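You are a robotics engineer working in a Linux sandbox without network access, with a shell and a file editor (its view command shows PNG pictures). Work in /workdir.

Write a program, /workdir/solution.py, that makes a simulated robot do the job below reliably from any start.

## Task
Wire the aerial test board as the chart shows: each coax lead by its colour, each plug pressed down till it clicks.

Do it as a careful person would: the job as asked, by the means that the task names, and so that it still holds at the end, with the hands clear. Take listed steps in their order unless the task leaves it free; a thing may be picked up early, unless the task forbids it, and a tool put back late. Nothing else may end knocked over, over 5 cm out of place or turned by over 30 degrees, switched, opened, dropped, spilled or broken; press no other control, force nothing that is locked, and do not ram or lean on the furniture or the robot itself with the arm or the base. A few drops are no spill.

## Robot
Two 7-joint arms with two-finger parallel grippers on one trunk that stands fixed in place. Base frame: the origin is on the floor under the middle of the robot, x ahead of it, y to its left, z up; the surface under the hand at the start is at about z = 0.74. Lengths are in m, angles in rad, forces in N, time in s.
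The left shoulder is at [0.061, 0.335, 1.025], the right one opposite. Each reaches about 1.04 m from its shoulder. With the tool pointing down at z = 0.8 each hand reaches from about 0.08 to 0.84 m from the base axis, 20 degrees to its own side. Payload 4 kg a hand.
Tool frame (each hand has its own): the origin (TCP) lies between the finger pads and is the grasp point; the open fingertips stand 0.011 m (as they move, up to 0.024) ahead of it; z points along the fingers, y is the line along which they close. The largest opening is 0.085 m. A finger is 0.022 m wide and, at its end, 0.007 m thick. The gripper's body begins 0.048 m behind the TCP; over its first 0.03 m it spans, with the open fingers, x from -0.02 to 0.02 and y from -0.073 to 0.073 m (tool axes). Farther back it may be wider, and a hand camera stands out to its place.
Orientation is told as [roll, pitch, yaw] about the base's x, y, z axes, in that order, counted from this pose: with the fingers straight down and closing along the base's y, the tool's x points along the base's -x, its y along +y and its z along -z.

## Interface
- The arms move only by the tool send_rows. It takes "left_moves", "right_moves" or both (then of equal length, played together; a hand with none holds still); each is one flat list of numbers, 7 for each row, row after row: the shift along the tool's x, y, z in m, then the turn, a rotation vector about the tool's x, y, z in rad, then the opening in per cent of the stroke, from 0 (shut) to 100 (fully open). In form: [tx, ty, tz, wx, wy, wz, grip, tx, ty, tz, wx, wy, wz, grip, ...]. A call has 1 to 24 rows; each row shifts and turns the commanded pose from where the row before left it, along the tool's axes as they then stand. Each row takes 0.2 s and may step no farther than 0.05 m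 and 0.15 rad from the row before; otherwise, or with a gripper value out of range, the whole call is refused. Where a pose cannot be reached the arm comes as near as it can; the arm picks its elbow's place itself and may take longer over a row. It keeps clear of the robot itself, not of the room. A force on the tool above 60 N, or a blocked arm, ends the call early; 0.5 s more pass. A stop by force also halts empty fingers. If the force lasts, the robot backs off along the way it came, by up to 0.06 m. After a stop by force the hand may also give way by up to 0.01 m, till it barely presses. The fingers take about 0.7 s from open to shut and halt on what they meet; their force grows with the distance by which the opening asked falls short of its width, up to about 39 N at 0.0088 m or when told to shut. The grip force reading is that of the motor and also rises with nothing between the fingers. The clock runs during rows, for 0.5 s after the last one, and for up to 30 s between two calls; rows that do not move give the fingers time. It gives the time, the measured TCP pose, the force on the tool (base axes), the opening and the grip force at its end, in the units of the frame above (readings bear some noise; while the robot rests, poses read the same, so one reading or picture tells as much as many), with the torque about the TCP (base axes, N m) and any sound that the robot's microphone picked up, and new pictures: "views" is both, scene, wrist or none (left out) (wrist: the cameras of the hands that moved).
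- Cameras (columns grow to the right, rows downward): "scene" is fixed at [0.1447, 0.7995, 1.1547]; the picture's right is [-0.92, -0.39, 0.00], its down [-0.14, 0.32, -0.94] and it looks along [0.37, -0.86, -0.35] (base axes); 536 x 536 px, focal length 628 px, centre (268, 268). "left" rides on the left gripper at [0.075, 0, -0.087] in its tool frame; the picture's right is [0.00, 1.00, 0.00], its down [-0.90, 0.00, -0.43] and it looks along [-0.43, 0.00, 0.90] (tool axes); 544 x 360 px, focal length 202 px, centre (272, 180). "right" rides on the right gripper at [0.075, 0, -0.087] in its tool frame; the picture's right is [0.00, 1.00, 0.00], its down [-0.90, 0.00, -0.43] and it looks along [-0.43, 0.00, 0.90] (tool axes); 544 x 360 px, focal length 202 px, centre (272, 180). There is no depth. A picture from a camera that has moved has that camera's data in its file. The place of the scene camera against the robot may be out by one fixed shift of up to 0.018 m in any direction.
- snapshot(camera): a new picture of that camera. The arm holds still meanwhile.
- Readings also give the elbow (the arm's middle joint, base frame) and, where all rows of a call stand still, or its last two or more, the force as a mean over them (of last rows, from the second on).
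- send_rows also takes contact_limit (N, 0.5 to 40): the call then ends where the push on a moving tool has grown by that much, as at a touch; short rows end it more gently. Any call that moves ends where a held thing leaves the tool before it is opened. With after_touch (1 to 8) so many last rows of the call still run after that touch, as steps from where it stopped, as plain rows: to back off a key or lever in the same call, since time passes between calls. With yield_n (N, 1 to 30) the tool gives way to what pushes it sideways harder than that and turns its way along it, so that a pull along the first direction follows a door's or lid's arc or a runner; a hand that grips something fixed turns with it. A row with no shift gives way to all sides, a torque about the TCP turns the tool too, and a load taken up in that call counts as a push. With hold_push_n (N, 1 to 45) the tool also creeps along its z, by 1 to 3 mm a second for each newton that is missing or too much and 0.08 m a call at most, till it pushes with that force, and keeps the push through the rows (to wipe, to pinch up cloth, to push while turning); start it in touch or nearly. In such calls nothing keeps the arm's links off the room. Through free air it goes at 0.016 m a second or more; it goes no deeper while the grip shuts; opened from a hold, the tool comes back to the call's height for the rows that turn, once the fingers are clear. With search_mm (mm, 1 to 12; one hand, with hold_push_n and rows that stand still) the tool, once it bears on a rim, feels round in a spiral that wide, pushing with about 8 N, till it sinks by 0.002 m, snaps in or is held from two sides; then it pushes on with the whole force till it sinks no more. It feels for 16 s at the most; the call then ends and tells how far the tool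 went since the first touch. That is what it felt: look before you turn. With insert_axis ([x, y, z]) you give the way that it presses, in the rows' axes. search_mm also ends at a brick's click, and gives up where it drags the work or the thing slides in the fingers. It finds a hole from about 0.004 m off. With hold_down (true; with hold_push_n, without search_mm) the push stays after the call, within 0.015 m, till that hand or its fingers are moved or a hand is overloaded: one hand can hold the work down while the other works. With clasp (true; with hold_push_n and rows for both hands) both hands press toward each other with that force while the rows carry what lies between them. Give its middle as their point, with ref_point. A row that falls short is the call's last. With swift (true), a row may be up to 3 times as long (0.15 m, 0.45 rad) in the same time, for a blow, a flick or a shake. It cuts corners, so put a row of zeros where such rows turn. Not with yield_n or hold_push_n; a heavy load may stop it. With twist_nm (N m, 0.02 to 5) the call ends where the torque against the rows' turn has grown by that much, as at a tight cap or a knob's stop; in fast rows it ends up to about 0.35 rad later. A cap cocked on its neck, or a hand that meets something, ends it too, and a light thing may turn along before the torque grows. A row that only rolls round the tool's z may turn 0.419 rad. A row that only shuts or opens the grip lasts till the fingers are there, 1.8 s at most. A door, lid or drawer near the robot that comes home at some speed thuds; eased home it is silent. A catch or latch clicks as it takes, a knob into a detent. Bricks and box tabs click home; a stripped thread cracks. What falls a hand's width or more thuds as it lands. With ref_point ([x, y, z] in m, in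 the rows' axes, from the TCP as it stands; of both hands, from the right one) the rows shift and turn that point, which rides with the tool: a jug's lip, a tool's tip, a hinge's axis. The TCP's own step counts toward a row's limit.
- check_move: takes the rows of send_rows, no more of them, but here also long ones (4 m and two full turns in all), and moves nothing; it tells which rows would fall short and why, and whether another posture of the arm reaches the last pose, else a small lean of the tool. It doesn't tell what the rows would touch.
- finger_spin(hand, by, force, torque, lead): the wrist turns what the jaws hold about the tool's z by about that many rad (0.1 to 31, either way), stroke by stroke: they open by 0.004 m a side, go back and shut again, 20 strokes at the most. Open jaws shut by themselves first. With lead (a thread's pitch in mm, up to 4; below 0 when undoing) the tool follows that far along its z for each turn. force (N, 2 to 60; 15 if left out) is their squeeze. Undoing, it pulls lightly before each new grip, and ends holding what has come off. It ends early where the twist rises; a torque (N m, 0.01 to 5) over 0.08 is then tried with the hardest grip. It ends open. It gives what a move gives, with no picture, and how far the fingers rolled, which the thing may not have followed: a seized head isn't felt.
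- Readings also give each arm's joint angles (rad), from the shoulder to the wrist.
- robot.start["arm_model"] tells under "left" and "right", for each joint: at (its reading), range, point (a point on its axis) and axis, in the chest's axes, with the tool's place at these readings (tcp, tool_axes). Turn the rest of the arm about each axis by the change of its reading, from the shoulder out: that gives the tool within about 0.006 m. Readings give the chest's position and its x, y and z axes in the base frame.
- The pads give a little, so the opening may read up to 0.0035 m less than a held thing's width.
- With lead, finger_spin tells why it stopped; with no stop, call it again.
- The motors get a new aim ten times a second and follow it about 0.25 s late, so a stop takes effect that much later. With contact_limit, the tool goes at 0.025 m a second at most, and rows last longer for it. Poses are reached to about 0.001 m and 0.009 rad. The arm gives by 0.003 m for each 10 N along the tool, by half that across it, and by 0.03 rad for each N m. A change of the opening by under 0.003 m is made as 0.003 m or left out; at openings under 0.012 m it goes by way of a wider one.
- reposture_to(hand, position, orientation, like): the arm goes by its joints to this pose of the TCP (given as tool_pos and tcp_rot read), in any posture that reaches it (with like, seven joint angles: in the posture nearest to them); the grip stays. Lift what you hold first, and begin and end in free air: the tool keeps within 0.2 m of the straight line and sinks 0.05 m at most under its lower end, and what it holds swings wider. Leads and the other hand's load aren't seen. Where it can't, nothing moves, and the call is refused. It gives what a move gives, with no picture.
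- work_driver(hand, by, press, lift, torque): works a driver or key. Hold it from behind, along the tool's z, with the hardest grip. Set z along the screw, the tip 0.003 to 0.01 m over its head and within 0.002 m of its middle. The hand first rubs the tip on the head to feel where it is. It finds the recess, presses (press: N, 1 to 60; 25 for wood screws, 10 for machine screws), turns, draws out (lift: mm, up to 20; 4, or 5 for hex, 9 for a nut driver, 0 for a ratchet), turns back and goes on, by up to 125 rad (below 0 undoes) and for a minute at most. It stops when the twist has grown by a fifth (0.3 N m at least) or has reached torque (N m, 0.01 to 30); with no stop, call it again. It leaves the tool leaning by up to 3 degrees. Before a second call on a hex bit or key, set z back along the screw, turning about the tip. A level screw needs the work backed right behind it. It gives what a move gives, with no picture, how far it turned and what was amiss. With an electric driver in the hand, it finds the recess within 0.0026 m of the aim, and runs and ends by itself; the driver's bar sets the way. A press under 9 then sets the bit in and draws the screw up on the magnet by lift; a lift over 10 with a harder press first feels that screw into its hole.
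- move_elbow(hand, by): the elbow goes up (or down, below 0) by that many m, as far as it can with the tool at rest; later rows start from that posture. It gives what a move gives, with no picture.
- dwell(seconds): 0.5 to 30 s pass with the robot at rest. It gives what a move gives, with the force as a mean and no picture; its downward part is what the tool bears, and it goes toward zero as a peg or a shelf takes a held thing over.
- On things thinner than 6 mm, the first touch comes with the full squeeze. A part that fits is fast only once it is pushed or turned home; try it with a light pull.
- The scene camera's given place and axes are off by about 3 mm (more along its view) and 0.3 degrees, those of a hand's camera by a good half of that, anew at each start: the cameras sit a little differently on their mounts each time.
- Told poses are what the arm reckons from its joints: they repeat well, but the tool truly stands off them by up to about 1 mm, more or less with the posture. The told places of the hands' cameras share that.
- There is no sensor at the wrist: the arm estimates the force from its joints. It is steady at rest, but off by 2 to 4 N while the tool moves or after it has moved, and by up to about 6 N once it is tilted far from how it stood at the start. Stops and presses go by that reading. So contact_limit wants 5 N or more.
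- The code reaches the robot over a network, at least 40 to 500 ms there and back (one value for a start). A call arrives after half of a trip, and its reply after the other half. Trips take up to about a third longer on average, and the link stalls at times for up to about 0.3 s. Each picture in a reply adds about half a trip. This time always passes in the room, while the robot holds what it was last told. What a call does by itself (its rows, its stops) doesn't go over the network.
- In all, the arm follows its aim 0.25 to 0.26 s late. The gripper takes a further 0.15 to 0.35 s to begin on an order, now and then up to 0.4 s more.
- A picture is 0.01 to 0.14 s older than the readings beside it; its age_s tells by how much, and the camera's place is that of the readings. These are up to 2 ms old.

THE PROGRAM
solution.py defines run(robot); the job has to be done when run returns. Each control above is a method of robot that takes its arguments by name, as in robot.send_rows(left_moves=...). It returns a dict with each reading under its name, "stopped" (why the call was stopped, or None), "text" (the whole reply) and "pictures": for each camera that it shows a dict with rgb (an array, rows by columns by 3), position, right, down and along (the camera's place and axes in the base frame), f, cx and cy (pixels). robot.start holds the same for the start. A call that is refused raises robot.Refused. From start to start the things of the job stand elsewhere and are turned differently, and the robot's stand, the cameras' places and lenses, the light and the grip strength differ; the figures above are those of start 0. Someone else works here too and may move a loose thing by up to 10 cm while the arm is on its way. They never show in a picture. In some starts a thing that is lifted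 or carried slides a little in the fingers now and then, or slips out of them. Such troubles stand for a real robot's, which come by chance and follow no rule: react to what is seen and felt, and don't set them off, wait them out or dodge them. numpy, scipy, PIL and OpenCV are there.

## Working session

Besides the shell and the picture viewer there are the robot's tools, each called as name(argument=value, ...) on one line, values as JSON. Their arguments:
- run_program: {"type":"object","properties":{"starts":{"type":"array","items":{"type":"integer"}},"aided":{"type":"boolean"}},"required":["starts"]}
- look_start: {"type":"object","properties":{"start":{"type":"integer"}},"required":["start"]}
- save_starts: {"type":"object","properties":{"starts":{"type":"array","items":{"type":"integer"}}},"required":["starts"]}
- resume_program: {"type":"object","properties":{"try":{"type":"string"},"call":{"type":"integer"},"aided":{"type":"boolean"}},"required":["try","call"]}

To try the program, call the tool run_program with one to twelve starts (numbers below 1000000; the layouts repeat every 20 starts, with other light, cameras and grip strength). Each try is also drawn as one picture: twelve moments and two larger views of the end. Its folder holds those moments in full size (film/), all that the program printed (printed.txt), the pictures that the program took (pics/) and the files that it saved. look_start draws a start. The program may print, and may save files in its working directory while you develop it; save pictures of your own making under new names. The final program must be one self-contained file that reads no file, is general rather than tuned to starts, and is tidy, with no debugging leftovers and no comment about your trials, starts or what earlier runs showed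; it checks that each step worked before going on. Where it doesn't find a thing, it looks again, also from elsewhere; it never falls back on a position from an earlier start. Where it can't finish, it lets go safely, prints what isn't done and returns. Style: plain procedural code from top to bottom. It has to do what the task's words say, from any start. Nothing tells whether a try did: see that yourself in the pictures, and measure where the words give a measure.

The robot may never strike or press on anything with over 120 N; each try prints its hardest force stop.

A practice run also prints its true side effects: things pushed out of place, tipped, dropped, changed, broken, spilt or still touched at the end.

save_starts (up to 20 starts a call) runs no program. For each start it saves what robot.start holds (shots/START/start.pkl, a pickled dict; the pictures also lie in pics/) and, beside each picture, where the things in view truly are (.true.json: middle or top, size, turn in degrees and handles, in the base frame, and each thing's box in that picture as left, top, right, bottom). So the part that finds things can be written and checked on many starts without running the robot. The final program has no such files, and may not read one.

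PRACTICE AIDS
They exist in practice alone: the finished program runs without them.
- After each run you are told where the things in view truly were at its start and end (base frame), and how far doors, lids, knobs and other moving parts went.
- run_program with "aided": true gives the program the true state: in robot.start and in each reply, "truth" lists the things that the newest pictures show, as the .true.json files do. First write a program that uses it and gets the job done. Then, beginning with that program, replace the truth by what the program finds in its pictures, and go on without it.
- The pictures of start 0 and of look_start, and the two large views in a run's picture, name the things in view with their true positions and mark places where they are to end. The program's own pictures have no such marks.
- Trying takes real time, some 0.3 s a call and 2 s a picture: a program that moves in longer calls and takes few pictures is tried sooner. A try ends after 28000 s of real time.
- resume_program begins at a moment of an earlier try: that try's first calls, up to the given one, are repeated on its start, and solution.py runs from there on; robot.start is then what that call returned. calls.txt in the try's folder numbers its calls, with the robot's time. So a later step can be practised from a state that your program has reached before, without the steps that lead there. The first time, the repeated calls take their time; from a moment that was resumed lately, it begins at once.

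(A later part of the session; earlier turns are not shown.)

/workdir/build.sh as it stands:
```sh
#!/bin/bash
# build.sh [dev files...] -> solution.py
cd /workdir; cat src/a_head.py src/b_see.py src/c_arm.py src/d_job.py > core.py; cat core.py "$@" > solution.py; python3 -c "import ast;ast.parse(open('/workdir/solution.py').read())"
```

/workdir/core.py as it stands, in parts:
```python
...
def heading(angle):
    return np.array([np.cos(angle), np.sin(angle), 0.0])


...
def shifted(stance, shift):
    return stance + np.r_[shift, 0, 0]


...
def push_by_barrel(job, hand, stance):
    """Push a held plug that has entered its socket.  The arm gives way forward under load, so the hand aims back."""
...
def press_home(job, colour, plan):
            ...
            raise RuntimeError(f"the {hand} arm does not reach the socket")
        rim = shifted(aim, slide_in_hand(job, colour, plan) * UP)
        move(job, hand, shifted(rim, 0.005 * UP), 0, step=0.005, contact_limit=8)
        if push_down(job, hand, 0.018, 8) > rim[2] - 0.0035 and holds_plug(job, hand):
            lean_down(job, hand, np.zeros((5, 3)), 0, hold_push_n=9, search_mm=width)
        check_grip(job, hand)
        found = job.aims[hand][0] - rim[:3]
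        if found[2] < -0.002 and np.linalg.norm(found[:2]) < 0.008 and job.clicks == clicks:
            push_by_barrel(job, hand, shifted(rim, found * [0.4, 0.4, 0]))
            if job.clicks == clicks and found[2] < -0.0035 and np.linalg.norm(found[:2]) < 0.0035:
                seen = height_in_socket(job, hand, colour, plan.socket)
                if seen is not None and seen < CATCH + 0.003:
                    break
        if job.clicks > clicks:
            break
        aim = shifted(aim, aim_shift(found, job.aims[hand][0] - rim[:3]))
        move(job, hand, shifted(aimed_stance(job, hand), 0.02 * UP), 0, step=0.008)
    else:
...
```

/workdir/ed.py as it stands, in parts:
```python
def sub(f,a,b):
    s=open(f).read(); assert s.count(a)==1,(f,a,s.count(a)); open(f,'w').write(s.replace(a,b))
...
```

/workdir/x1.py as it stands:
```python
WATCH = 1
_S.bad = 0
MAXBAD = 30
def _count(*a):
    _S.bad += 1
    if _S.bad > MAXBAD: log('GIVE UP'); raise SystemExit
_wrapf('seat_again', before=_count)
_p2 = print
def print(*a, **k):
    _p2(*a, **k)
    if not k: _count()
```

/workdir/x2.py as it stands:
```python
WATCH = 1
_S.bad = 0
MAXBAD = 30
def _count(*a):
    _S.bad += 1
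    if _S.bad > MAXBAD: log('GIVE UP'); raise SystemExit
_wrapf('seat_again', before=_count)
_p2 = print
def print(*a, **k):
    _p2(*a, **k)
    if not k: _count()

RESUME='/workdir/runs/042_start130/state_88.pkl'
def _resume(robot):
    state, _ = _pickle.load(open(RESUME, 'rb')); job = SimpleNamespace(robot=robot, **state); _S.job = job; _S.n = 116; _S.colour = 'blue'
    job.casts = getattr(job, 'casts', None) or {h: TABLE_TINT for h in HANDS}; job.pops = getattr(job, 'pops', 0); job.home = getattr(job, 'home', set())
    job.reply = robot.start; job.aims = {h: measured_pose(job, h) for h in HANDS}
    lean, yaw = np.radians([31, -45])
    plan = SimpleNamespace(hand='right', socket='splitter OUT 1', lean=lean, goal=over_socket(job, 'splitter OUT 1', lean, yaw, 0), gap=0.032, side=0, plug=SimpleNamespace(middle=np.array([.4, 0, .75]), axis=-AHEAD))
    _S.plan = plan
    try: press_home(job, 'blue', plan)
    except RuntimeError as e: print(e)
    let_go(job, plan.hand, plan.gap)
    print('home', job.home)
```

```bash
cd /workdir && sed -n 282,548p src/d_job.py
```

```text
def cord_bend(job, colour, plug, plugs, yaw, clutter):
    """The way, counted from the hand's yaw, in which the hairpin bend of the cord will lead from the upright plug."""
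    if plug.socket:
        return job.bends.get(colour, yaw + np.pi / 2) - yaw
    points = np.array([other.middle for other in plugs]) if len(plugs) > 1 else clutter[colour]
    along, beside, _ = ((points - plug.middle) @ turned(UP, yaw)).T
    near = (np.abs(beside) > 0.012) & (np.hypot(along - 0.04, beside) < 0.14)
    return np.copysign(np.pi / 2, np.sign(beside[near]).sum())


def grasp_options(job, colour, plugs, clutter, hand, lean):
    """The ways for a hand to take one of the plugs: each a plug, the hand's yaw and its opening, with a cost."""
    options = []
    for plug in plugs:
        for yaw in grasp_yaws(plug):
            room = finger_room(job, plug, yaw, colour, clutter)
            gap = np.clip(2 * (room - 0.009), 0.023, 0.032)
            at, over = (stance_cost(job, hand, grasp_stance(plug, lean, yaw, away), gap) for away in (0, HOVER))
            cost = (at + over / 2 + 4 * ramp(room, 0.024, 0.014) + 4 * ramp(room, 0.014, 0.01) + 5 * (1 - plug.score)
                    + 2 * abs(plug.axis[2]) + 5 * abs(plug.axis @ heading(yaw + np.pi / 2)))
            if np.isfinite(cost):
                bend = cord_bend(job, colour, plug, plugs, yaw, clutter)
                options.append(dict(cost=cost, plug=plug, start=plug.middle, side=yaw, gap=gap, bend=bend))
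    return options


def first_plan(job, plan):
    """Finish the plan for a first plug.  The second only stays where it is set down if the cord bends that way."""
    plan.goal = np.r_[plan.goal[:4], plan.side + wrap(plan.goal[4] - plan.side)]
    if plan.landings is not None:
        side = np.copysign(1, np.sin(plan.bend))
        against = np.abs(wrap(BEARINGS - plan.goal[4] - plan.bend + 0.45 * side))
        costs = plan.landings[int(side > 0)] + 10 * ramp(against, 0.15, 1.6)
        foot = np.r_[socket_top(job, plan.socket)[:2], TABLE]
        plan.landing = foot + LANDING_RADIUS * heading(BEARINGS[costs.argmin()])
        plan.cost += costs.min() + 1.5 * (plan.lean == LEANS[-1])  # so held, the plug turns as the lead hangs from it


def second_plan(job, plan):
    """Finish the plan for a second plug.  The hand turns so that the cord never has to pass behind it."""
    anchor, target = socket_top(job, plan.anchor), socket_top(job, plan.socket)
    before = drawn_back(plan.goal, 0.05)[:3]
    sweep = round_anchor(anchor, plan.start, before, plan.sense, 1)[1]
    sweep += wrap(bearing(target - anchor) - bearing(before - anchor))
    cord_way = wrap(bearing(anchor - plan.start) - plan.side)
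    swivel = wrap(bearing(anchor - target) - plan.goal[4]) - cord_way
    plan.goal = np.r_[plan.goal[:4], plan.side + sweep - swivel]
    stances = route(carry_corners(job, plan)[:-1])
    pressed = -cord_clearance(job, hand_balls(stances[::2]))
    plan.cost += 0.15 * abs(sweep + swivel) + crossing_cost(job, stances) + 60 * pressed.clip(0).mean()
    plan.cost += 3 * ramp(abs(cord_way), 0.3, 0.15) * ramp(plan.lean, LEANS[2], LEANS[0])  # it would bear on the cord


def all_plans(job, colour, plugs, goals, clutter, chance):
    """Every pair of a grasp and a goal, the cheapest first."""
    ways = {(goal["hand"], goal["lean"]) for goal in goals}
    grasps = {way: grasp_options(job, colour, plugs, clutter, *way) for way in ways}
    plans = []
    for goal in goals:
        anchored = goal["anchor"] in job.seated
        for grasp, sense in product(grasps[goal["hand"], goal["lean"]], (1, -1) if anchored else (0,)):
            plan = SimpleNamespace(**{**grasp, **goal, "cost": grasp["cost"] + goal["cost"]}, sense=sense, tilt=0)
            if anchored:
                second_plan(job, plan)
            else:
                first_plan(job, plan)
            plan.cost += 0.5 * abs(plan.goal[4] - plan.side) + chance()
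            plans.append(plan)
    return sorted((plan for plan in plans if np.isfinite(plan.cost)), key=lambda plan: plan.cost)


def high_over(plan):
    """The stance from which the hand comes down on its plug, clear of the cords."""
    return shifted(grasp_stance(plan.plug, plan.lean, plan.side, HOVER), 0.08 * UP)


def plan_postures(job, plan):
    """The postures in which the arm carries a plan through in one sweep, or None."""
    corners = carry_corners(job, plan)
    if clearance(job, plan.hand, hand_balls(route(corners))).min() < 0.015:
        return None
    approach = [high_over(plan)] + [grasp_stance(plan.plug, plan.lean, plan.side, away) for away in (HOVER, 0)]
    return route_postures(job, plan.hand, route(approach + corners + [shifted(plan.goal, -0.01 * UP)], 0.04), False)


def choose_plan(job, colour, plugs, goals, clutter, chance):
    """The cheapest plan that an arm can carry through, with the hand upright on the way or else tilted; or None."""
    for plan, tilt in product(all_plans(job, colour, plugs, goals, clutter, chance)[:100], (0, -0.4)):
        plan.tilt = tilt
        postures = plan_postures(job, plan)
        if postures is not None:
            plan.posture = postures[0]
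            return plan
    return None


def cord_grips(job, colour, clutter, chance):
    """The ways to grip a loose cord, best where it lies free and far from its plugs.

    Each is a cost, a hand, its stance and the bearing of the plugs from there."""
    lead, others = clutter[colour], other_clutter(clutter, colour)
    for point in lead[lead[:, 2] < 0.008][::15]:
        near = lead[cdist([point[:2]], lead[:, :2])[0] < 0.018, :2]
        if len(near) > 20:
            _, spreads, ways = np.linalg.svd(near - near.mean(0), full_matrices=False)
            to_plugs = (np.average(lead, 0, lead[:, 2] ** 2) - point)[:2]
            cost = (5 * spreads[1] / spreads[0] + 3 * ramp(distance_to(point, others), 0.04, 0.015)
                    - 30 * np.linalg.norm(to_plugs) + chance())
            for hand, way in product(HANDS, (ways[0], -ways[0])):
                grip = np.r_[point[:2], TABLE + FINGER_CORNER[2] + 0.0007, 0, bearing(way)]
                yield cost + stance_cost(job, hand, grip, CORD_GAP), hand, grip, bearing(to_plugs)


def cord_plan(job, colour, clutter, chance):
    """A hand, its first posture and the corners of its way, to lay out a lead by its cord."""
    grips = [grip for grip in cord_grips(job, colour, clutter, chance) if np.isfinite(grip[0])]
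    places = sorted(table_places(job, colour, clutter, chance), key=lambda place: place[0])
    for (_, tip), (_, hand, grip, to_plugs) in product(places[:4], sorted(grips, key=lambda grip: grip[0])[:30]):
        corners = [grip, shifted(grip, LAYING[0][1] * UP)]
        corners += [np.r_[tip + (ahead, 0, over), 0, grip[4] + wrap(np.pi - to_plugs)] for ahead, over in LAYING]
        postures = route_postures(job, hand, route([shifted(grip, 0.15 * UP)] + corners, 0.04), False)
        if postures is not None and clearance(job, hand, hand_balls(route(corners))).min() > 0.01:
            return hand, postures[0], corners
    raise RuntimeError("no hand can take the lead")


# ---------------------------------------------------------------- handling

def holds_plug(job, hand):
    return abs(job.reply[hand + "_finger_gap"] - 2 * PLUG_RADIUS) < 0.0015


def check_grip(job, hand):
    if not holds_plug(job, hand):
        raise RuntimeError("the plug slipped out of the fingers")


def aimed_stance(job, hand):
    return np.r_[job.aims[hand][0], tool_angles(job.aims[hand][1])[1:]]


def let_go(job, hand, gap):
    """Open a little, draw back along the fingers and upward, then open wide."""
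    set_fingers(job, hand, gap, 5)
    back = drawn_back(aimed_stance(job, hand), 0.045)
    move(job, hand, back, gap, step=0.015)
    move(job, hand, shifted(drawn_back(back, 0.04), 0.06 * UP), gap)
    set_fingers(job, hand, STROKE)


def sight_plug(job, colour, plan):
    """Measure the chosen plug again from close by, from both sides of it."""
    hover, views = grasp_stance(plan.plug, plan.lean, plan.side, HOVER), []
    for aside in (0.04, -0.04):
        stance = shifted(hover, aside * heading(plan.side + np.pi / 2))
        if clearance(job, plan.hand, hand_balls([stance], STROKE)).min() < 0.008:
            stance = hover
        move(job, plan.hand, stance, STROKE)
        views.append(snapshot(job, plan.hand))
    axis = plan.plug.axis
    plug = fit_plug(views, [bench_mask(job, view, colour) for view in views], plan.plug.middle,
                    [(bearing(axis), -np.arcsin(axis[2]))])
    if not plug or plug.score < 0.6 or np.linalg.norm(plug.middle - plan.start) > 0.012 or plug.axis @ axis < 0.9:
        raise RuntimeError("the plug no longer lies where it was seen")
    plan.plug = plug
    if -plug.axis[2] < np.sin(STEEP):
        plan.side += wrap(grasp_yaws(plug)[0] - plan.side)


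def make_room(job, plan, grasp):
    """Push aside what lies against a plug: open the fingers where they have met it, then astride the plug's cord."""
    behind = shifted(grasp, 0.029 * heading(plan.side))
    if clearance(job, plan.hand, hand_balls([grasp, behind], 0.06)).min() > 0:
        lean_down(job, plan.hand, np.zeros((6, 3)), 0.06, hold_push_n=5)
        move(job, plan.hand, shifted(grasp, 0.03 * UP), 0.06)
        move(job, plan.hand, shifted(behind, 0.02 * UP), 0.014, still=4)
        move(job, plan.hand, behind, 0.014, contact_limit=8)
        lean_down(job, plan.hand, np.zeros((6, 3)), 0.06, hold_push_n=5)
        move(job, plan.hand, shifted(behind, 0.03 * UP), 0.06)


def pick_up(job, plan):
    """From over the plug, grip it and lift it a little: off the table, or out of its socket."""
    hand, grasp, source = plan.hand, grasp_stance(plan.plug, plan.lean, plan.side), plan.plug.socket
    move(job, hand, grasp_stance(plan.plug, plan.lean, plan.side, HOVER - 0.01), plan.gap, still=2)
    move(job, hand, grasp_stance(plan.plug, plan.lean, plan.side, 0.02), plan.gap)
    if not move(job, hand, grasp, plan.gap, contact_limit=10):
        if source is None:
            make_room(job, plan, grasp)
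        raise RuntimeError("something was in the fingers' way")
    set_fingers(job, hand, 0, 6)
    if not holds_plug(job, hand):
        raise RuntimeError("the plug was not gripped cleanly")
    pops = job.pops
    move(job, hand, shifted(grasp, 0.04 * UP), 0, step=0.008)
    if source and (job.pops > pops or holds_plug(job, hand)):
        job.seated.discard(source)
        job.home.discard(source)
    check_grip(job, hand)


def slide_in_hand(job, colour, plan):
    """How far the held plug has slid toward its tip, as far as the hand's camera can tell."""
    check_grip(job, plan.hand)
    view, (position, axes) = snapshot(job, plan.hand), measured_pose(job, plan.hand)
    upright = holding(plan.lean, np.zeros(3), np.pi / 2, 0)
    into_hand = axes @ pose_of(upright)[1].T
    shift, score = plug_shift(view, colour, position + into_hand @ (PLUG_MIDDLE * UP - upright[:3]), into_hand @ -UP)
    if score < 0.2:
        return 0
    if not -0.013 < shift < 0.012:
        raise RuntimeError("the plug does not sit rightly in the fingers")
    return shift


def push_down(job, hand, depth, force):
    """Go straight down, slowly, till the push has grown by this force.  Returns the hand's height."""
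    move(job, hand, shifted(aimed_stance(job, hand), -depth * UP), 0, step=0.0015, contact_limit=force)
    job.aims[hand] = measured_pose(job, hand)
    return job.aims[hand][0][2]


def lean_down(job, hand, shifts, gap, **options):
    """Make these shifts while the hand bears straight down.  Returns the hand's height."""
    axes = job.aims[hand][1]
    rows = [np.r_[shift @ axes, 0, 0, 0] for shift in shifts]
    send(job, hand, rows, gap, None, insert_axis=(-UP @ axes).tolist(), **options)
    return job.aims[hand][0][2]


def place_hand(job, hand, stance):
    """Go to a stance close by, wherever the last push has left the hand."""
    if not swing(job, hand, pose_of(stance), joints(job, hand)):
        move(job, hand, stance, job.reply[hand + "_finger_gap"] * (not holds_plug(job, hand)))


def at_neck(job, name, lean, yaw):
    """The stance with the fingers' lowest edge at the neck of a plug that stands unclicked in a socket."""
    pitch = lean - np.pi / 2
    edge = tool_axes(0, pitch, yaw) @ (FINGER_CORNER * [-1, 1, 1])
    return np.r_[socket_top(job, name) + NECK_HEIGHT * UP - edge, pitch, yaw]


def height_in_socket(job, hand, colour, name):
    """How far over its seat the hand's camera sees a plug in a socket, or None."""
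    shift, score = plug_shift(snapshot(job, hand), colour, seated_middle(job, name) + CATCH * UP, -UP)
    return CATCH - shift if score > 0.45 else None


def push_by_neck(job, hand, name, neck, ahead):
    """Bear on the shoulder of a plug that leans so far ahead in its socket, and sway it till it clicks."""
    clicks = job.clicks
    place_hand(job, hand, shifted(neck, ahead * heading(neck[4])))
    if set_fingers(job, hand, 0, 6) < 0.012:
        height = lean_down(job, hand, np.zeros((5, 3)), 0, hold_push_n=23)
        for sway in np.copysign(1, ahead) * np.array(SWAYS):
            for _ in range(8):
                way = neck[:3] + turned(UP, neck[4]) @ np.r_[sway, 0] - job.aims[hand][0]
                way[2] = 0
                if (job.clicks > clicks or height < neck[2] - 0.013 or np.linalg.norm(way) < 0.001
                        or job.reply[hand + "_ft_force"] @ unit(way) < -9):
                    break
                height = lean_down(job, hand, np.outer([0.001, 0.001, 0], unit(way)), 0, hold_push_n=23)
        lean_down(job, hand, np.zeros((2, 3)), 0.012, hold_push_n=6)
    if job.clicks > clicks:
```

```bash
cd /workdir && cat src/a_head.py; cat t_feel2.py; cat mkp.sh; cat ed.py
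```

```text
"""Wire the aerial test board as its chart shows.

The hand cameras find the board, the chart and the plugs.  A plug that lies flat is taken
with the hand leaning over its cord, so that a quarter turn of the wrist stands it upright.
The first plug of a lead goes in while the second is laid on a free part of the table, from
where it is fetched in turn.  A plug counts as home only when its click has been heard.

Lengths are in m and angles in rad.  A pose is a pair: position, matrix of the tool's axes.
A stance is a pose without roll, as an array: x, y, z, pitch, yaw.  A posture is seven joint
angles.  A stand is where a thing stands on the table: x, y, yaw.  The job holds all that is
known so far (see new_job).  A step that does not work raises RuntimeError, and the lead is
then looked for and tried afresh.
"""
from itertools import product
from types import SimpleNamespace

import cv2
import numpy as np
from scipy.optimize import least_squares, linear_sum_assignment
from scipy.spatial.distance import cdist
from scipy.spatial.transform import Rotation

HANDS = ("left", "right")
AHEAD, LEFT, UP = np.eye(3)
TABLE, CEILING = 0.74, 1.6
WORK_MIDDLE, WORK_REACH = (0.45, 0.0, 0.0), (0.2, 0.3, 0.4)  # the range of stands in which the board is looked for

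# The board in its own frame: u runs back from the front row of sockets, v to the left of its
# middle, and heights count from the table.
SOCKETS = {
    "amplifier IN": (0.0, 0.149, 0.044), "amplifier OUT": (0.0, 0.103, 0.044),
    "earth block IN": (0.0, 0.045, 0.036), "earth block OUT": (0.0, -0.001, 0.036),
    "splitter IN": (0.0, -0.0575, 0.040), "splitter OUT 1": (0.0, -0.1035, 0.040),
    "splitter OUT 2": (0.0, -0.1495, 0.040), "source OUT": (0.13, 0.130, 0.058),
    "meter A": (0.13, -0.0075, 0.058), "meter B": (0.13, -0.0575, 0.058),
}
BOXES = {  # u from, u to, v from, v to, height
    "plate": (-0.06, 0.19, -0.185, 0.185, 0.012), "source": (0.09, 0.17, 0.05, 0.16, 0.050),
    "meter": (0.09, 0.17, -0.159, 0.02, 0.050), "amplifier": (-0.032, 0.032, 0.082, 0.17, 0.036),
    "earth block": (-0.032, 0.032, -0.017, 0.062, 0.028), "splitter": (-0.032, 0.032, -0.17, -0.037, 0.032),
}
BOARD_PATCHES = (  # colour, u from, u to, v from, v to, height
    ("orange", 0.093, 0.167, -0.085, 0.017, 0.05), ("orange", 0.093, 0.099, -0.156, -0.09, 0.05),
    ("azure", 0.093, 0.167, 0.053, 0.157, 0.05), ("wood", 0.05, 0.075, -0.18, 0.18, 0.012),
    ("wood", -0.057, -0.045, -0.18, 0.18, 0.012), ("plain", -0.09, -0.066, -0.18, 0.18, 0.0),
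    ("plain", -0.028, 0.028, -0.165, -0.04, 0.032), ("plain", -0.028, 0.028, 0.085, 0.165, 0.036),
)
# The bench that the board is screwed to, in the board's frame.
FRONT_EDGE, BACK_WALL, RIGHT_WALL, LEFT_EDGE = -0.171, 0.5, -0.585, 0.65
BENCH_SPOTS = ((0, 0.35), (0, -0.33), (-0.08, 0), (0.1, 0), (0.15, 0.4), (0.15, -0.35), (-0.15, 0.3), (-0.15, -0.3))

# The chart: s runs up the leaning sheet and w to the left of its middle.
CHART_LEAN, CHART_LENGTH, CHART_HALF_WIDTH = np.radians(30), 0.308, 0.212
CHART_PATCHES = (  # colour, s from, s to, w from, w to
    ("orange", 0.173, 0.232, -0.169, 0.018), ("azure", 0.173, 0.232, 0.058, 0.171),
    ("plain", 0.24, 0.265, -0.2, 0.2), ("plain", 0.045, 0.062, -0.2, 0.2),
    ("plain", 0.17, 0.235, 0.025, 0.051), ("plain", 0.17, 0.235, 0.178, 0.205),
    ("plain", 0.17, 0.235, -0.205, -0.176), ("plain", 0.164, 0.166, -0.17, 0.13),
)

# A plug, measured back from its tip, as (from, to, radius): the metal pin, then the coloured parts.
PLUG_PARTS = ((0, 0.010, 0.0047), (0.010, 0.037, 0.0075), (0.037, 0.0395, 0.0058), (0.0395, 0.044, 0.0043),
              (0.044, 0.049, 0.0034), (0.049, 0.056, 0.0025))
PLUG_RADIUS, PLUG_MIDDLE, PIN_LENGTH = 0.0075, 0.024, 0.010
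SHOULDER = 0.016  # behind the plug's middle
MOST_SWELL = 1.5  # the pixels by which a camera's blur may fatten a plug
NECK_HEIGHT, CATCH = 0.037, 0.005  # over its socket and over its seat, for a plug that stands in it unclicked

# Gripping.
GRIP_BACK, GRIP_DEPTH = 0.029, 0.0063  # the pads' lowest corner: behind the tip and under the axis
LEANS = np.radians([45, 38, 31])  # of the hand, from square to the plug toward its cord
SLIGHT_LEANS = np.radians([20, 8, -4])  # these serve only to move a plug to a better place
HOVER = 0.08  # how far before its grip the hand takes a close look at a plug
CORD_GAP = 0.025  # the fingers' opening round a cord
STEEP = np.radians(55)  # a plug that dips more than this is gripped from any side

# Carrying.  The second plug of a lead hangs from the first, and is set down on the way.
YAWS, BEARINGS = np.radians(np.arange(-135, 136, 15)), np.radians(np.arange(0, 360, 6))
HANG_HEIGHT, HANG_AHEAD, HANG_ASIDE = 0.30, 0.09, 0.045  # its tip: under the hand, ahead and toward the cord's bend
LANDING_RADIUS = 0.245  # how far from the first socket it is set down
LAYING = ((0, 0.28), (0.01, 0.18), (0.11, 0.06), (0.18, 0.022))  # a hand with a cord: ahead of and over the place
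RESTS = ((0.105, 0.75), (0.135, 0.95), (0.17, 0.5))  # how near to that socket the cord may draw it, and how twisted

# Pressing, in the hand's direction.
PUSH_OFFSETS = (-0.002, 0.0015, -0.0055)  # ahead
SWAYS = ((-0.004, 0), (0.005, 0), (0.004, 0.002), (-0.005, 0.002), (-0.004, -0.002), (0.005, -0.002))  # ahead, aside

# Colours.
TABLE_TINT = (1.065, 1.015, 0.92)  # red, green and blue of the grey table, before a camera's own cast
HUES = {"red": (-15, 17), "yellow": (41, 70), "green": (95, 165), "blue": (217, 248), "purple": (258, 330)}

# What the open fingers hide in a hand's picture: the outline's left half, in pixels.
FINGER_OUTLINE = ((0, 360), (0, 325), (60, 270), (118, 255), (148, 228), (164, 202), (209, 202),
                  (208, 248), (192, 288), (205, 303), (272, 303), (272, 360))

# The hand behind its pads, as balls in the tool frame: x, y, z, radius.
HAND_BALLS = np.array([(x, side * y, z, radius) for x, y, z, radius in (
    (0, 0.026, -0.024, 0.017), (0, 0.038, -0.046, 0.02), (0, 0.05, -0.068, 0.022), (0, 0, -0.085, 0.04),
    (0, 0, -0.125, 0.04), (0.085, 0, -0.1, 0.023), (-0.04, 0.015, -0.103, 0.024), (0.063, 0.027, -0.161, 0.029),
    (0, 0, -0.18, 0.05), (0, 0, -0.24, 0.05), (0, 0, -0.31, 0.055)) for side in ((1, -1) if y else (1,))])
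FINGER_CORNER, CAMERA = np.array([-0.011, 0.0, 0.0238]), np.array([0.075, 0.0, -0.087])
STROKE = 0.085
TRUNK_BALLS = np.array([(-0.03, 0, z, 0.05) for z in np.arange(0.78, 1.6, 0.08)]
                       + [(0.06, y, z, 0.055) for y in (0.33, -0.33) for z in np.arange(0.78, 1.04, 0.06)])
REST = {"left": np.array([0.28, 0.40, 1.17, 0, 0]), "right": np.array([0.28, -0.36, 1.17, 0, 0])}


# ---------------------------------------------------------------- geometry

def unit(vector):
    return vector / np.linalg.norm(vector, axis=-1, keepdims=True)


def heading(angle):
    return np.array([np.cos(angle), np.sin(angle), 0.0])


def bearing(vector):
    return np.arctan2(vector[1], vector[0])


def wrap(angle):
    return (angle + np.pi) % (2 * np.pi) - np.pi


def distance_to(places, points):
    """The least distance, seen from above, between some places and some points."""
    return cdist(np.atleast_2d(places)[:, :2], points[:, :2]).min(initial=1.0)


def turned(axis, angle):
    """Rotation matrices about a unit axis, for one angle or an array of them."""
    return Rotation.from_rotvec(np.multiply.outer(angle, axis)).as_matrix()


def turn_between(axes, other):
    """The rotation vector, in the first set of axes, that leads to the second."""
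    return Rotation.from_matrix(axes.T @ other).as_rotvec()


def tool_axes(roll, pitch, yaw):
    return Rotation.from_euler("xyz", [roll, pitch, yaw]).as_matrix() @ np.diag([-1.0, 1.0, -1.0])


def tool_angles(axes):
    return Rotation.from_matrix(axes @ np.diag([-1.0, 1.0, -1.0])).as_euler("xyz")


def to_base(stand, points):
    """Points of a thing that stands on the table at (x, y, yaw), in the base frame."""
    return np.asarray(points) @ turned(UP, stand[2]).T + [stand[0], stand[1], TABLE]


def from_base(stand, points):
    return (np.asarray(points) - [stand[0], stand[1], TABLE]) @ turned(UP, stand[2])


def on_sheet(s, w):
    """A point of the chart's sheet in the chart's frame."""
    return np.stack([s * np.sin(CHART_LEAN), w, s * np.cos(CHART_LEAN)], -1)


def off_plate(job, points):
    """How far before or beside the board's plate the points lie."""
    u, v, _ = from_base(job.board, points).T
    return np.maximum(BOXES["plate"][0] - u, np.abs(v) - BOXES["plate"][3])


def socket_top(job, name):
    return to_base(job.board, SOCKETS[name])


def seated_middle(job, name):
    return socket_top(job, name) + (PLUG_MIDDLE - PIN_LENGTH) * UP


def pose_of(stance):
    return stance[:3], tool_axes(0, *stance[3:])


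def shifted(stance, shift):
    return stance + np.r_[shift, 0, 0]


def route(corners, step=0.03):
    """Stances at even steps along the straight ways from corner to corner."""
    stances = [corners[0]]
    for start, end in zip(corners, corners[1:]):
        length = max(np.linalg.norm(end[:3] - start[:3]), 0.2 * np.linalg.norm(end[3:] - start[3:]))
        stances += list(np.linspace(start, end, 2 + int(length / step))[1:])
    return np.array(stances)


import re,glob,numpy as np,sys
A=lambda s:np.array(s.replace(',',' ').split(),float)
rows=[]
for f in sorted(glob.glob('runs/0[3-9]*/log.txt')):
    if f<'runs/037': continue
    L=open(f).read().split('\n');y=None
    for i,l in enumerate(L):
        m=re.search(r'PLAN .* lean (\S+) gyaw \S+ yaw (\S+)',l)
        if m: lean,y=m[1],np.radians(float(m[2]))
        m=re.search(r'INHAND off \[(.*?)\] dip (\S+) want 9',l)
        if m: dip=m[2];oz=A(m[1])[2]
        m=re.search(r'#(\d+)\].*since the first touch: \[(.*?)\](.*)',l)
        if m and y is not None:
            R=np.array([[np.cos(y),np.sin(y),0],[-np.sin(y),np.cos(y),0],[0,0,1]]);w=R@A(m[2])*1000
            res='search' if 'heard: snap' in l else None;k=0;side=None
            for l2 in L[i+1:i+8]:
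                if res: break
                if ' repo ' in l2 and side is None: side=(R@A(re.search(r'F \[(.*?)\]',l2)[1]))[0]-(R@A(re.search(r'F \[(.*?)\]',l)[1]))[0]
                if ' send ' in l2:
                    if 'stopped' not in l2 and 'snap' not in l2: break
                    k+=1
                    if 'heard: snap' in l2: res=f'p{k}'
            rows.append((w[0],w[1],w[2],res or 'none',k,dip,oz,lean,side))
from collections import Counter
print(len(rows),Counter(r[3] for r in rows))
for zl,zh in ((-20,-5.9),(-5.9,-4.4),(-4.4,-3),(-3,-1.5),(-1.5,5)):
    print('z',zl,zh)
    for lo,hi in ((-20,-5),(-5,-3),(-3,-1.5),(-1.5,0),(0,1.5),(1.5,3),(3,4.5),(4.5,20)):
        Q=[r for r in rows if lo<=r[0]<hi and zl<=r[2]<zh]
        if Q: print('   ahead',lo,hi,dict(Counter(r[3] for r in Q)),'side F',np.round([r[8] for r in Q if r[8] is not None][:12]).astype(int).tolist())
#!/bin/bash
# mkp.sh run call : resume right before press_home
cd /workdir; python3 - $1 $2 <<'EOT'
import sys,re,glob
run,n=sys.argv[1],int(sys.argv[2])
txt=open(f'runs/{run}/log.txt').read()
st=max(k for k in (int(f.split('_')[-1][:-4]) for f in glob.glob(f'runs/{run}/state_*.pkl')) if k<=n)
c=re.search(rf'#{st}\] === SEAT (\w+)',txt)[1]
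p=[m for m in re.finditer(r'#(\d+)\] PLAN (\w+) (.*?) tilt (\S+) cost (\S+) lean (\S+) gyaw (\S+) yaw (\S+) gap (\S+)',txt) if int(m[1])<=n][-1]
open('x2.py','w').write(open('x1.py').read()+f'''
RESUME='/workdir/runs/{run}/state_{st}.pkl'
def _resume(robot):
    state, _ = _pickle.load(open(RESUME, 'rb')); job = SimpleNamespace(robot=robot, **state); _S.job = job; _S.n = {n}; _S.colour = '{c}'
    job.casts = getattr(job, 'casts', None) or {{h: TABLE_TINT for h in HANDS}}; job.pops = getattr(job, 'pops', 0); job.home = getattr(job, 'home', set())
    job.reply = robot.start; job.aims = {{h: measured_pose(job, h) for h in HANDS}}
    lean, yaw = np.radians([{p[6]}, {p[8]}])
    plan = SimpleNamespace(hand='{p[2]}', socket='{p[3]}', lean=lean, goal=over_socket(job, '{p[3]}', lean, yaw, 0), gap={p[9]}, side=0, plug=SimpleNamespace(middle=np.array([.4, 0, .75]), axis=-AHEAD))
    _S.plan = plan
    try: press_home(job, '{c}', plan)
    except RuntimeError as e: print(e)
    let_go(job, plan.hand, plan.gap)
    print('home', job.home)
''')
EOT
./build.sh dev.py x2.py
def sub(f,a,b):
    s=open(f).read(); assert s.count(a)==1,(f,a,s.count(a)); open(f,'w').write(s.replace(a,b))
def cut(f,a,b,new):
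    s=open(f).read(); i,j=s.index(a),(s.index(b) if b else len(s)); assert i<j; open(f,'w').write(s[:i]+new+s[j:])
A,B,C,D=('src/'+x for x in('a_head.py','b_see.py','c_arm.py','d_job.py'))
```

```bash
cd /workdir && cp -r src src_064 && python3 - <<'E'
from ed import *
sub(D,"""            push_by_barrel(job, hand, shifted(rim, found * [0.4, 0.4, 0]))
""","""            share = max(0.4, 1 - 0.0015 / max(found @ heading(aim[4]), 0.0015))
            push_by_barrel(job, hand, shifted(rim, found * [share, share, 0]))
""")
E
./mkp.sh 042_start130 116; ls runs | tail -8
```

```text
060_start340
060_start360
061_start340
062_start340
063_start340
064_start340
065_start314
066_start130
```

resume_program(try="042_start130", call=116, aided=true)

```text
start 130: the program ran to its end; ended at 350 s after 40 calls; force stops 0; side effects: none; picture: runs/067_start130/film.png
truly, at the start (base frame, m): yellow coax lead middle [0.434, 0.159, 0.743]; yellow coax plug middle [0.345, 0.159, 0.747], turned -98.0 degrees; yellow coax plug middle [0.34, 0.116, 0.747], turned -98.0 degrees; green coax lead middle [0.606, 0.139, 0.743]; green coax plug middle [0.521, 0.193, 0.747], turned -112.0 degrees; green coax plug middle [0.505, 0.152, 0.747], turned -112.0 degrees; red coax lead middle [0.441, 0.286, 0.743]; red coax plug middle [0.34, 0.268, 0.747], turned -67.0 degrees; red coax plug middle [0.357, 0.227, 0.747], turned -67.0 degrees; blue coax lead middle [0.665, -0.433, 0.743]; blue coax plug middle [0.563, -0.436, 0.747], turned -76.0 degrees; blue coax plug middle [0.573, -0.478, 0.747], turned -76.0 degrees; purple coax lead middle [0.458, -0.346, 0.743]; purple coax plug middle [0.371, -0.295, 0.747], turned -108.0 degrees; purple coax plug middle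 [0.357, -0.337, 0.747], turned -108.0 degrees
truly, at the end (base frame, m): yellow coax lead middle [0.434, 0.159, 0.743]; yellow coax plug middle [0.345, 0.159, 0.747], turned -98.0 degrees; yellow coax plug middle [0.34, 0.116, 0.747], turned -98.0 degrees; green coax lead middle [0.606, 0.139, 0.743]; green coax plug middle [0.521, 0.193, 0.747], turned -112.0 degrees; green coax plug middle [0.505, 0.152, 0.747], turned -112.0 degrees; red coax lead middle [0.441, 0.286, 0.743]; red coax plug middle [0.34, 0.268, 0.747], turned -67.0 degrees; red coax plug middle [0.357, 0.227, 0.747], turned -67.0 degrees; blue coax lead middle [0.539, -0.231, 0.818]; blue coax plug middle [0.459, -0.194, 0.808], turned -76.0 degrees; blue coax plug middle [0.464, -0.298, 0.751], turned -43.0 degrees; purple coax lead middle [0.521, -0.16, 0.869]; purple coax plug middle [0.47, -0.235, 0.794], turned -139.0 degrees; purple coax plug middle [0.6, -0.143, 0.812], turned 57.0 degrees; wiring chart middle [0.792, 0.004, 0.873], turned -90.0 degrees
the plug did not go into its socket
home {'splitter OUT 2', 'meter B'}
```

```bash
cd /workdir && cut -c1-260 runs/067_start130/log.txt | head -70; cat runs/067_start130/printed.txt | head
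```

```text
[ 249.4 #117]    repo r [0.4556, -0.1751, 0.8298] [ -0. -59. -45.] F [-0.2, -1.4, 4.6] gap 0.015 G 28.7   Q [ 0.67  0.97 -0.52  2.   -1.76 -1.48 -2.98]
[ 249.4 #118]    snap right pic 1 []
[ 249.4 #118] shift blue [ 0.4695 -0.1891  0.8219] [-0.001  0.904]
[ 249.4 #118] SLIDE -1.0
[ 249.4 #118] INHAND off [ 0.4  0.4 -2.8] dip 82 want 90
[ 249.4 #118] OTHER [ 0.411 -0.323  0.752] rel [ 0.073  -0.1361 -0.0778] yaw -149.0 dip 18
[ 251.1 #119]    send r [0.455, -0.1748, 0.8157] [ -0. -59. -45.] F [-0.1, -0.8, 3.3] gap 0.015 G 28.6   Q [ 0.68  1.   -0.5   2.   -1.75 -1.47 -3.01]
[ 253.3 #120]    send r [0.4553, -0.1746, 0.8109] [  0. -59. -45.] F [0.3, -2.2, 4.9] gap 0.015 G 28.5  stopped in row 8 (right hand): the force on the tool changed by as much as was asked; the commanded pose now lies on the row's line, as far along as the too
[ 253.3 #120] FEEL_ {'hold_push_n': 9, 'search_mm': 3}
[ 270.6 #121]    send r [0.4609, -0.1792, 0.8063] [  1. -60. -48.] F [1.4, -1.1, 9.0] gap 0.015 G 28.7  the right tool went since the first touch: [0.0057, -0.0048, -0.0046] Q [ 0.71  1.03 -0.43  1.96 -1.77 -1.45 -3.02]
[ 271.6 #122]    repo r [0.4608, -0.1799, 0.8074] [  0. -60. -46.] F [5.6, -5.6, 2.1] gap 0.015 G 28.8   Q [ 0.7   1.01 -0.44  2.   -1.74 -1.43 -3.02]
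[ 274.2 #123]    send r [0.4604, -0.1795, 0.8052] [  0. -61. -46.] F [-0.1, -2.1, 2.7] gap 0.015 G 29.1  stopped in row 10 (right hand): the force on the tool changed by as much as was asked; the commanded pose now lies on the row's line, as far along as the t
[ 275.2 #124]    repo r [0.4609, -0.1799, 0.8057] [ -0. -59. -45.] F [-0.4, -2.4, 3.2] gap 0.015 G 28.6   Q [ 0.71  1.01 -0.43  2.   -1.74 -1.42 -3.02]
[ 277.8 #125]    send r [0.4607, -0.1799, 0.8053] [  1. -60. -46.] F [-0.5, -1.6, 2.7] gap 0.015 G 29.0  stopped in row 9 (right hand): the force on the tool changed by as much as was asked; the commanded pose now lies on the row's line, as far along as the to
[ 278.8 #126]    repo r [0.4605, -0.1798, 0.8054] [  0. -60. -45.] F [9.7, -8.3, 1.6] gap 0.015 G 29.4   Q [ 0.75  1.   -0.37  2.   -1.76 -1.38 -3.02]
[ 281.6 #127]    send r [0.46, -0.1792, 0.8034] [  1. -61. -46.] F [-0.8, -1.8, 3.0] gap 0.015 G 28.3  stopped in row 10 (right hand): the force on the tool changed by as much as was asked; the commanded pose now lies on the row's line, as far along as the too
[ 282.8 #128]    send r [0.4598, -0.1793, 0.8239] [  0. -61. -46.] F [0.1, -1.3, 2.4] gap 0.015 G 28.3   Q [ 0.76  0.96 -0.36  1.99 -1.8  -1.4  -2.99]
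[ 283.9 #129]    repo r [0.4554, -0.1751, 0.8299] [  0. -59. -45.] F [0.2, -3.3, 2.1] gap 0.015 G 28.9   Q [ 0.78  0.92 -0.35  2.01 -1.81 -1.35 -2.96]
[ 283.9 #130]    snap right pic 2 []
[ 283.9 #130] shift blue [ 0.4694 -0.189   0.8221] [-0.0015  0.9013]
[ 283.9 #130] SLIDE -1.5
[ 283.9 #130] INHAND off [ 0.  -0.3 -3.7] dip 81 want 90
[ 283.9 #130] OTHER [ 0.445 -0.304  0.754] rel [ 0.0841 -0.0982 -0.0759] yaw -154.0 dip 25
[ 285.5 #131]    send r [0.4553, -0.1748, 0.8152] [  0. -59. -45.] F [-0.6, -1.3, 4.4] gap 0.015 G 28.7   Q [ 0.79  0.96 -0.34  2.01 -1.8  -1.34 -2.99]
[ 287.9 #132]    send r [0.4548, -0.1752, 0.8098] [  0. -59. -45.] F [0.0, -2.7, 4.7] gap 0.015 G 28.6  stopped in row 9 (right hand): the force on the tool changed by as much as was asked; the commanded pose now lies on the row's line, as far along as the too
[ 287.9 #132] FEEL_ {'hold_push_n': 9, 'search_mm': 5}
[ 296.8 #133]    send r [0.4559, -0.1675, 0.8035] [  1. -60. -47.] F [-0.4, -1.9, 5.0] gap 0.015 G 28.8  the right tool went since the first touch: [0.0011, 0.0073, -0.0063] | stopped in row 5 (right hand): it sank and bears again, or is held from two sides; t
[ 297.8 #134]    repo r [0.4544, -0.168, 0.804] [  1. -59. -46.] F [1.8, 2.9, 3.9] gap 0.015 G 28.3   Q [ 0.84  0.97 -0.28  1.99 -1.82 -1.3  -3.  ]
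[ 300.5 #135]    send r [0.4541, -0.1678, 0.8038] [  1. -59. -45.] F [0.6, 0.1, 4.3] gap 0.015 G 29.1  stopped in row 10 (right hand): the force on the tool changed by as much as was asked; the commanded pose now lies on the row's line, as far along as the too
[ 301.4 #136]    repo r [0.4552, -0.1681, 0.804] [  1. -59. -45.] F [-2.1, 6.2, 5.1] gap 0.015 G 28.9   Q [ 0.86  0.96 -0.24  1.99 -1.82 -1.26 -2.98]
[ 304.2 #137]    send r [0.455, -0.1678, 0.8037] [  1. -60. -46.] F [-0.7, -0.5, 4.6] gap 0.015 G 28.7  stopped in row 10 (right hand): the force on the tool changed by as much as was asked; the commanded pose now lies on the row's line, as far along as the to
[ 305.1 #138]    repo r [0.4519, -0.1679, 0.8041] [  0. -59. -45.] F [1.5, -1.2, 2.9] gap 0.015 G 29.0   Q [ 0.9   0.96 -0.2   1.99 -1.86 -1.24 -2.97]
[ 307.9 #139]    send r [0.4514, -0.1673, 0.8036] [ -0. -60. -45.] F [-0.5, -1.2, 6.3] gap 0.015 G 28.5  stopped in row 10 (right hand): the force on the tool changed by as much as was asked; the commanded pose now lies on the row's line, as far along as the t
[ 309.1 #140]    send r [0.4512, -0.1684, 0.823] [  0. -59. -45.] F [-1.1, -1.7, 3.3] gap 0.015 G 28.7   Q [ 0.9   0.91 -0.21  2.   -1.88 -1.25 -2.93]
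[ 310.1 #141]    repo r [0.4555, -0.1785, 0.83] [  0. -59. -45.] F [-0.2, -2.1, 2.1] gap 0.015 G 29.5   Q [ 0.9   0.89 -0.17  2.02 -1.87 -1.22 -2.92]
[ 310.1 #142]    snap right pic 3 []
[ 310.1 #142] shift blue [ 0.4694 -0.1925  0.8221] [-0.002   0.9034]
[ 310.1 #142] SLIDE -2.0
[ 310.1 #142] INHAND off [ 0.2  0.1 -4. ] dip 80 want 90
[ 310.1 #142] OTHER [ 0.444 -0.304  0.753] rel [ 0.081  -0.0966 -0.077 ] yaw -153.0 dip 23
[ 311.9 #143]    send r [0.4556, -0.1785, 0.8149] [  0. -59. -45.] F [-0.6, -1.0, 3.9] gap 0.015 G 29.0   Q [ 0.9   0.92 -0.16  2.01 -1.86 -1.21 -2.96]
[ 314.1 #144]    send r [0.4554, -0.1784, 0.8097] [  0. -59. -45.] F [-1.8, -1.2, 5.0] gap 0.015 G 28.7  stopped in row 8 (right hand): the force on the tool changed by as much as was asked; the commanded pose now lies on the row's line, as far along as the to
[ 314.1 #144] FEEL_ {'hold_push_n': 9, 'search_mm': 8}
[ 330.0 #145]    send r [0.4604, -0.1805, 0.8057] [ -0. -60. -41.] F [-0.6, -0.6, 3.5] gap 0.015 G 29.1  the right tool went since the first touch: [0.0051, -0.0021, -0.0039] | stopped in row 5 (right hand): it sank and bears again, or is held from two sides; 
[ 331.1 #146]    repo r [0.4607, -0.1803, 0.8075] [  1. -60. -46.] F [4.2, -2.3, 6.3] gap 0.015 G 28.8   Q [ 0.9   0.95 -0.16  2.01 -1.83 -1.2  -2.98]
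[ 334.1 #147]    send r [0.4602, -0.1792, 0.8036] [  1. -61. -46.] F [-1.0, -1.5, 3.9] gap 0.015 G 28.8  stopped in row 12 (right hand): the force on the tool changed by as much as was asked; the commanded pose now lies on the row's line, as far along as the t
[ 335.0 #148]    repo r [0.4608, -0.1801, 0.8045] [  0. -59. -45.] F [0.6, 0.7, 5.5] gap 0.015 G 28.7   Q [ 0.9   0.95 -0.15  2.   -1.84 -1.19 -2.97]
[ 337.6 #149]    send r [0.4607, -0.1801, 0.8046] [  1. -59. -46.] F [-0.5, -0.3, 4.5] gap 0.015 G 28.7  stopped in row 10 (right hand): the force on the tool changed by as much as was asked; the commanded pose now lies on the row's line, as far along as the t
[ 338.6 #150]    repo r [0.4605, -0.1799, 0.8046] [  1. -60. -46.] F [11.9, -5.3, 1.9] gap 0.015 G 28.6   Q [ 0.93  0.96 -0.12  2.   -1.85 -1.18 -2.98]
[ 341.3 #151]    send r [0.4602, -0.1796, 0.8038] [  1. -61. -47.] F [-0.6, -0.7, 4.7] gap 0.015 G 28.6  stopped in row 11 (right hand): the force on the tool changed by as much as was asked; the commanded pose now lies on the row's line, as far along as the t
[ 342.6 #152]    send r [0.4603, -0.1798, 0.8242] [ -0. -61. -46.] F [-0.4, -1.9, 4.3] gap 0.015 G 28.8   Q [ 0.93  0.92 -0.11  1.98 -1.9  -1.21 -2.91]
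[ 342.6 #152] PRINT the plug did not go into its socket
[ 344.7 #153]    send r [0.4603, -0.1798, 0.8241] [ -0. -61. -46.] F [-0.4, -1.9, 4.5] gap 0.0316 G 0.0   Q [ 0.93  0.92 -0.11  1.98 -1.9  -1.21 -2.91]
[ 346.2 #154]    send r [0.433, -0.1512, 0.8467] [ -0. -61. -46.] F [0.3, -1.7, 5.0] gap 0.0316 G 0.0   Q [ 1.    0.88 -0.15  1.95 -2.   -1.29 -2.87]
[ 347.6 #155]    send r [0.4094, -0.1252, 0.9262] [ -0. -61. -46.] F [0.0, -2.1, 3.7] gap 0.0316 G 0.1   Q [ 1.03  0.71 -0.22  1.9  -2.11 -1.44 -2.7 ]
[ 349.7 #156]    send r [0.4095, -0.1254, 0.9258] [ -1. -61. -46.] F [-0.3, -2.4, 3.8] gap 0.0853 G 0.0   Q [ 1.03  0.72 -0.21  1.89 -2.11 -1.44 -2.7 ]
[ 349.7 #156] PRINT home {'splitter OUT 2', 'meter B'}
[ 349.7 #156] END real 116
the plug did not go into its socket
home {'splitter OUT 2', 'meter B'}
```

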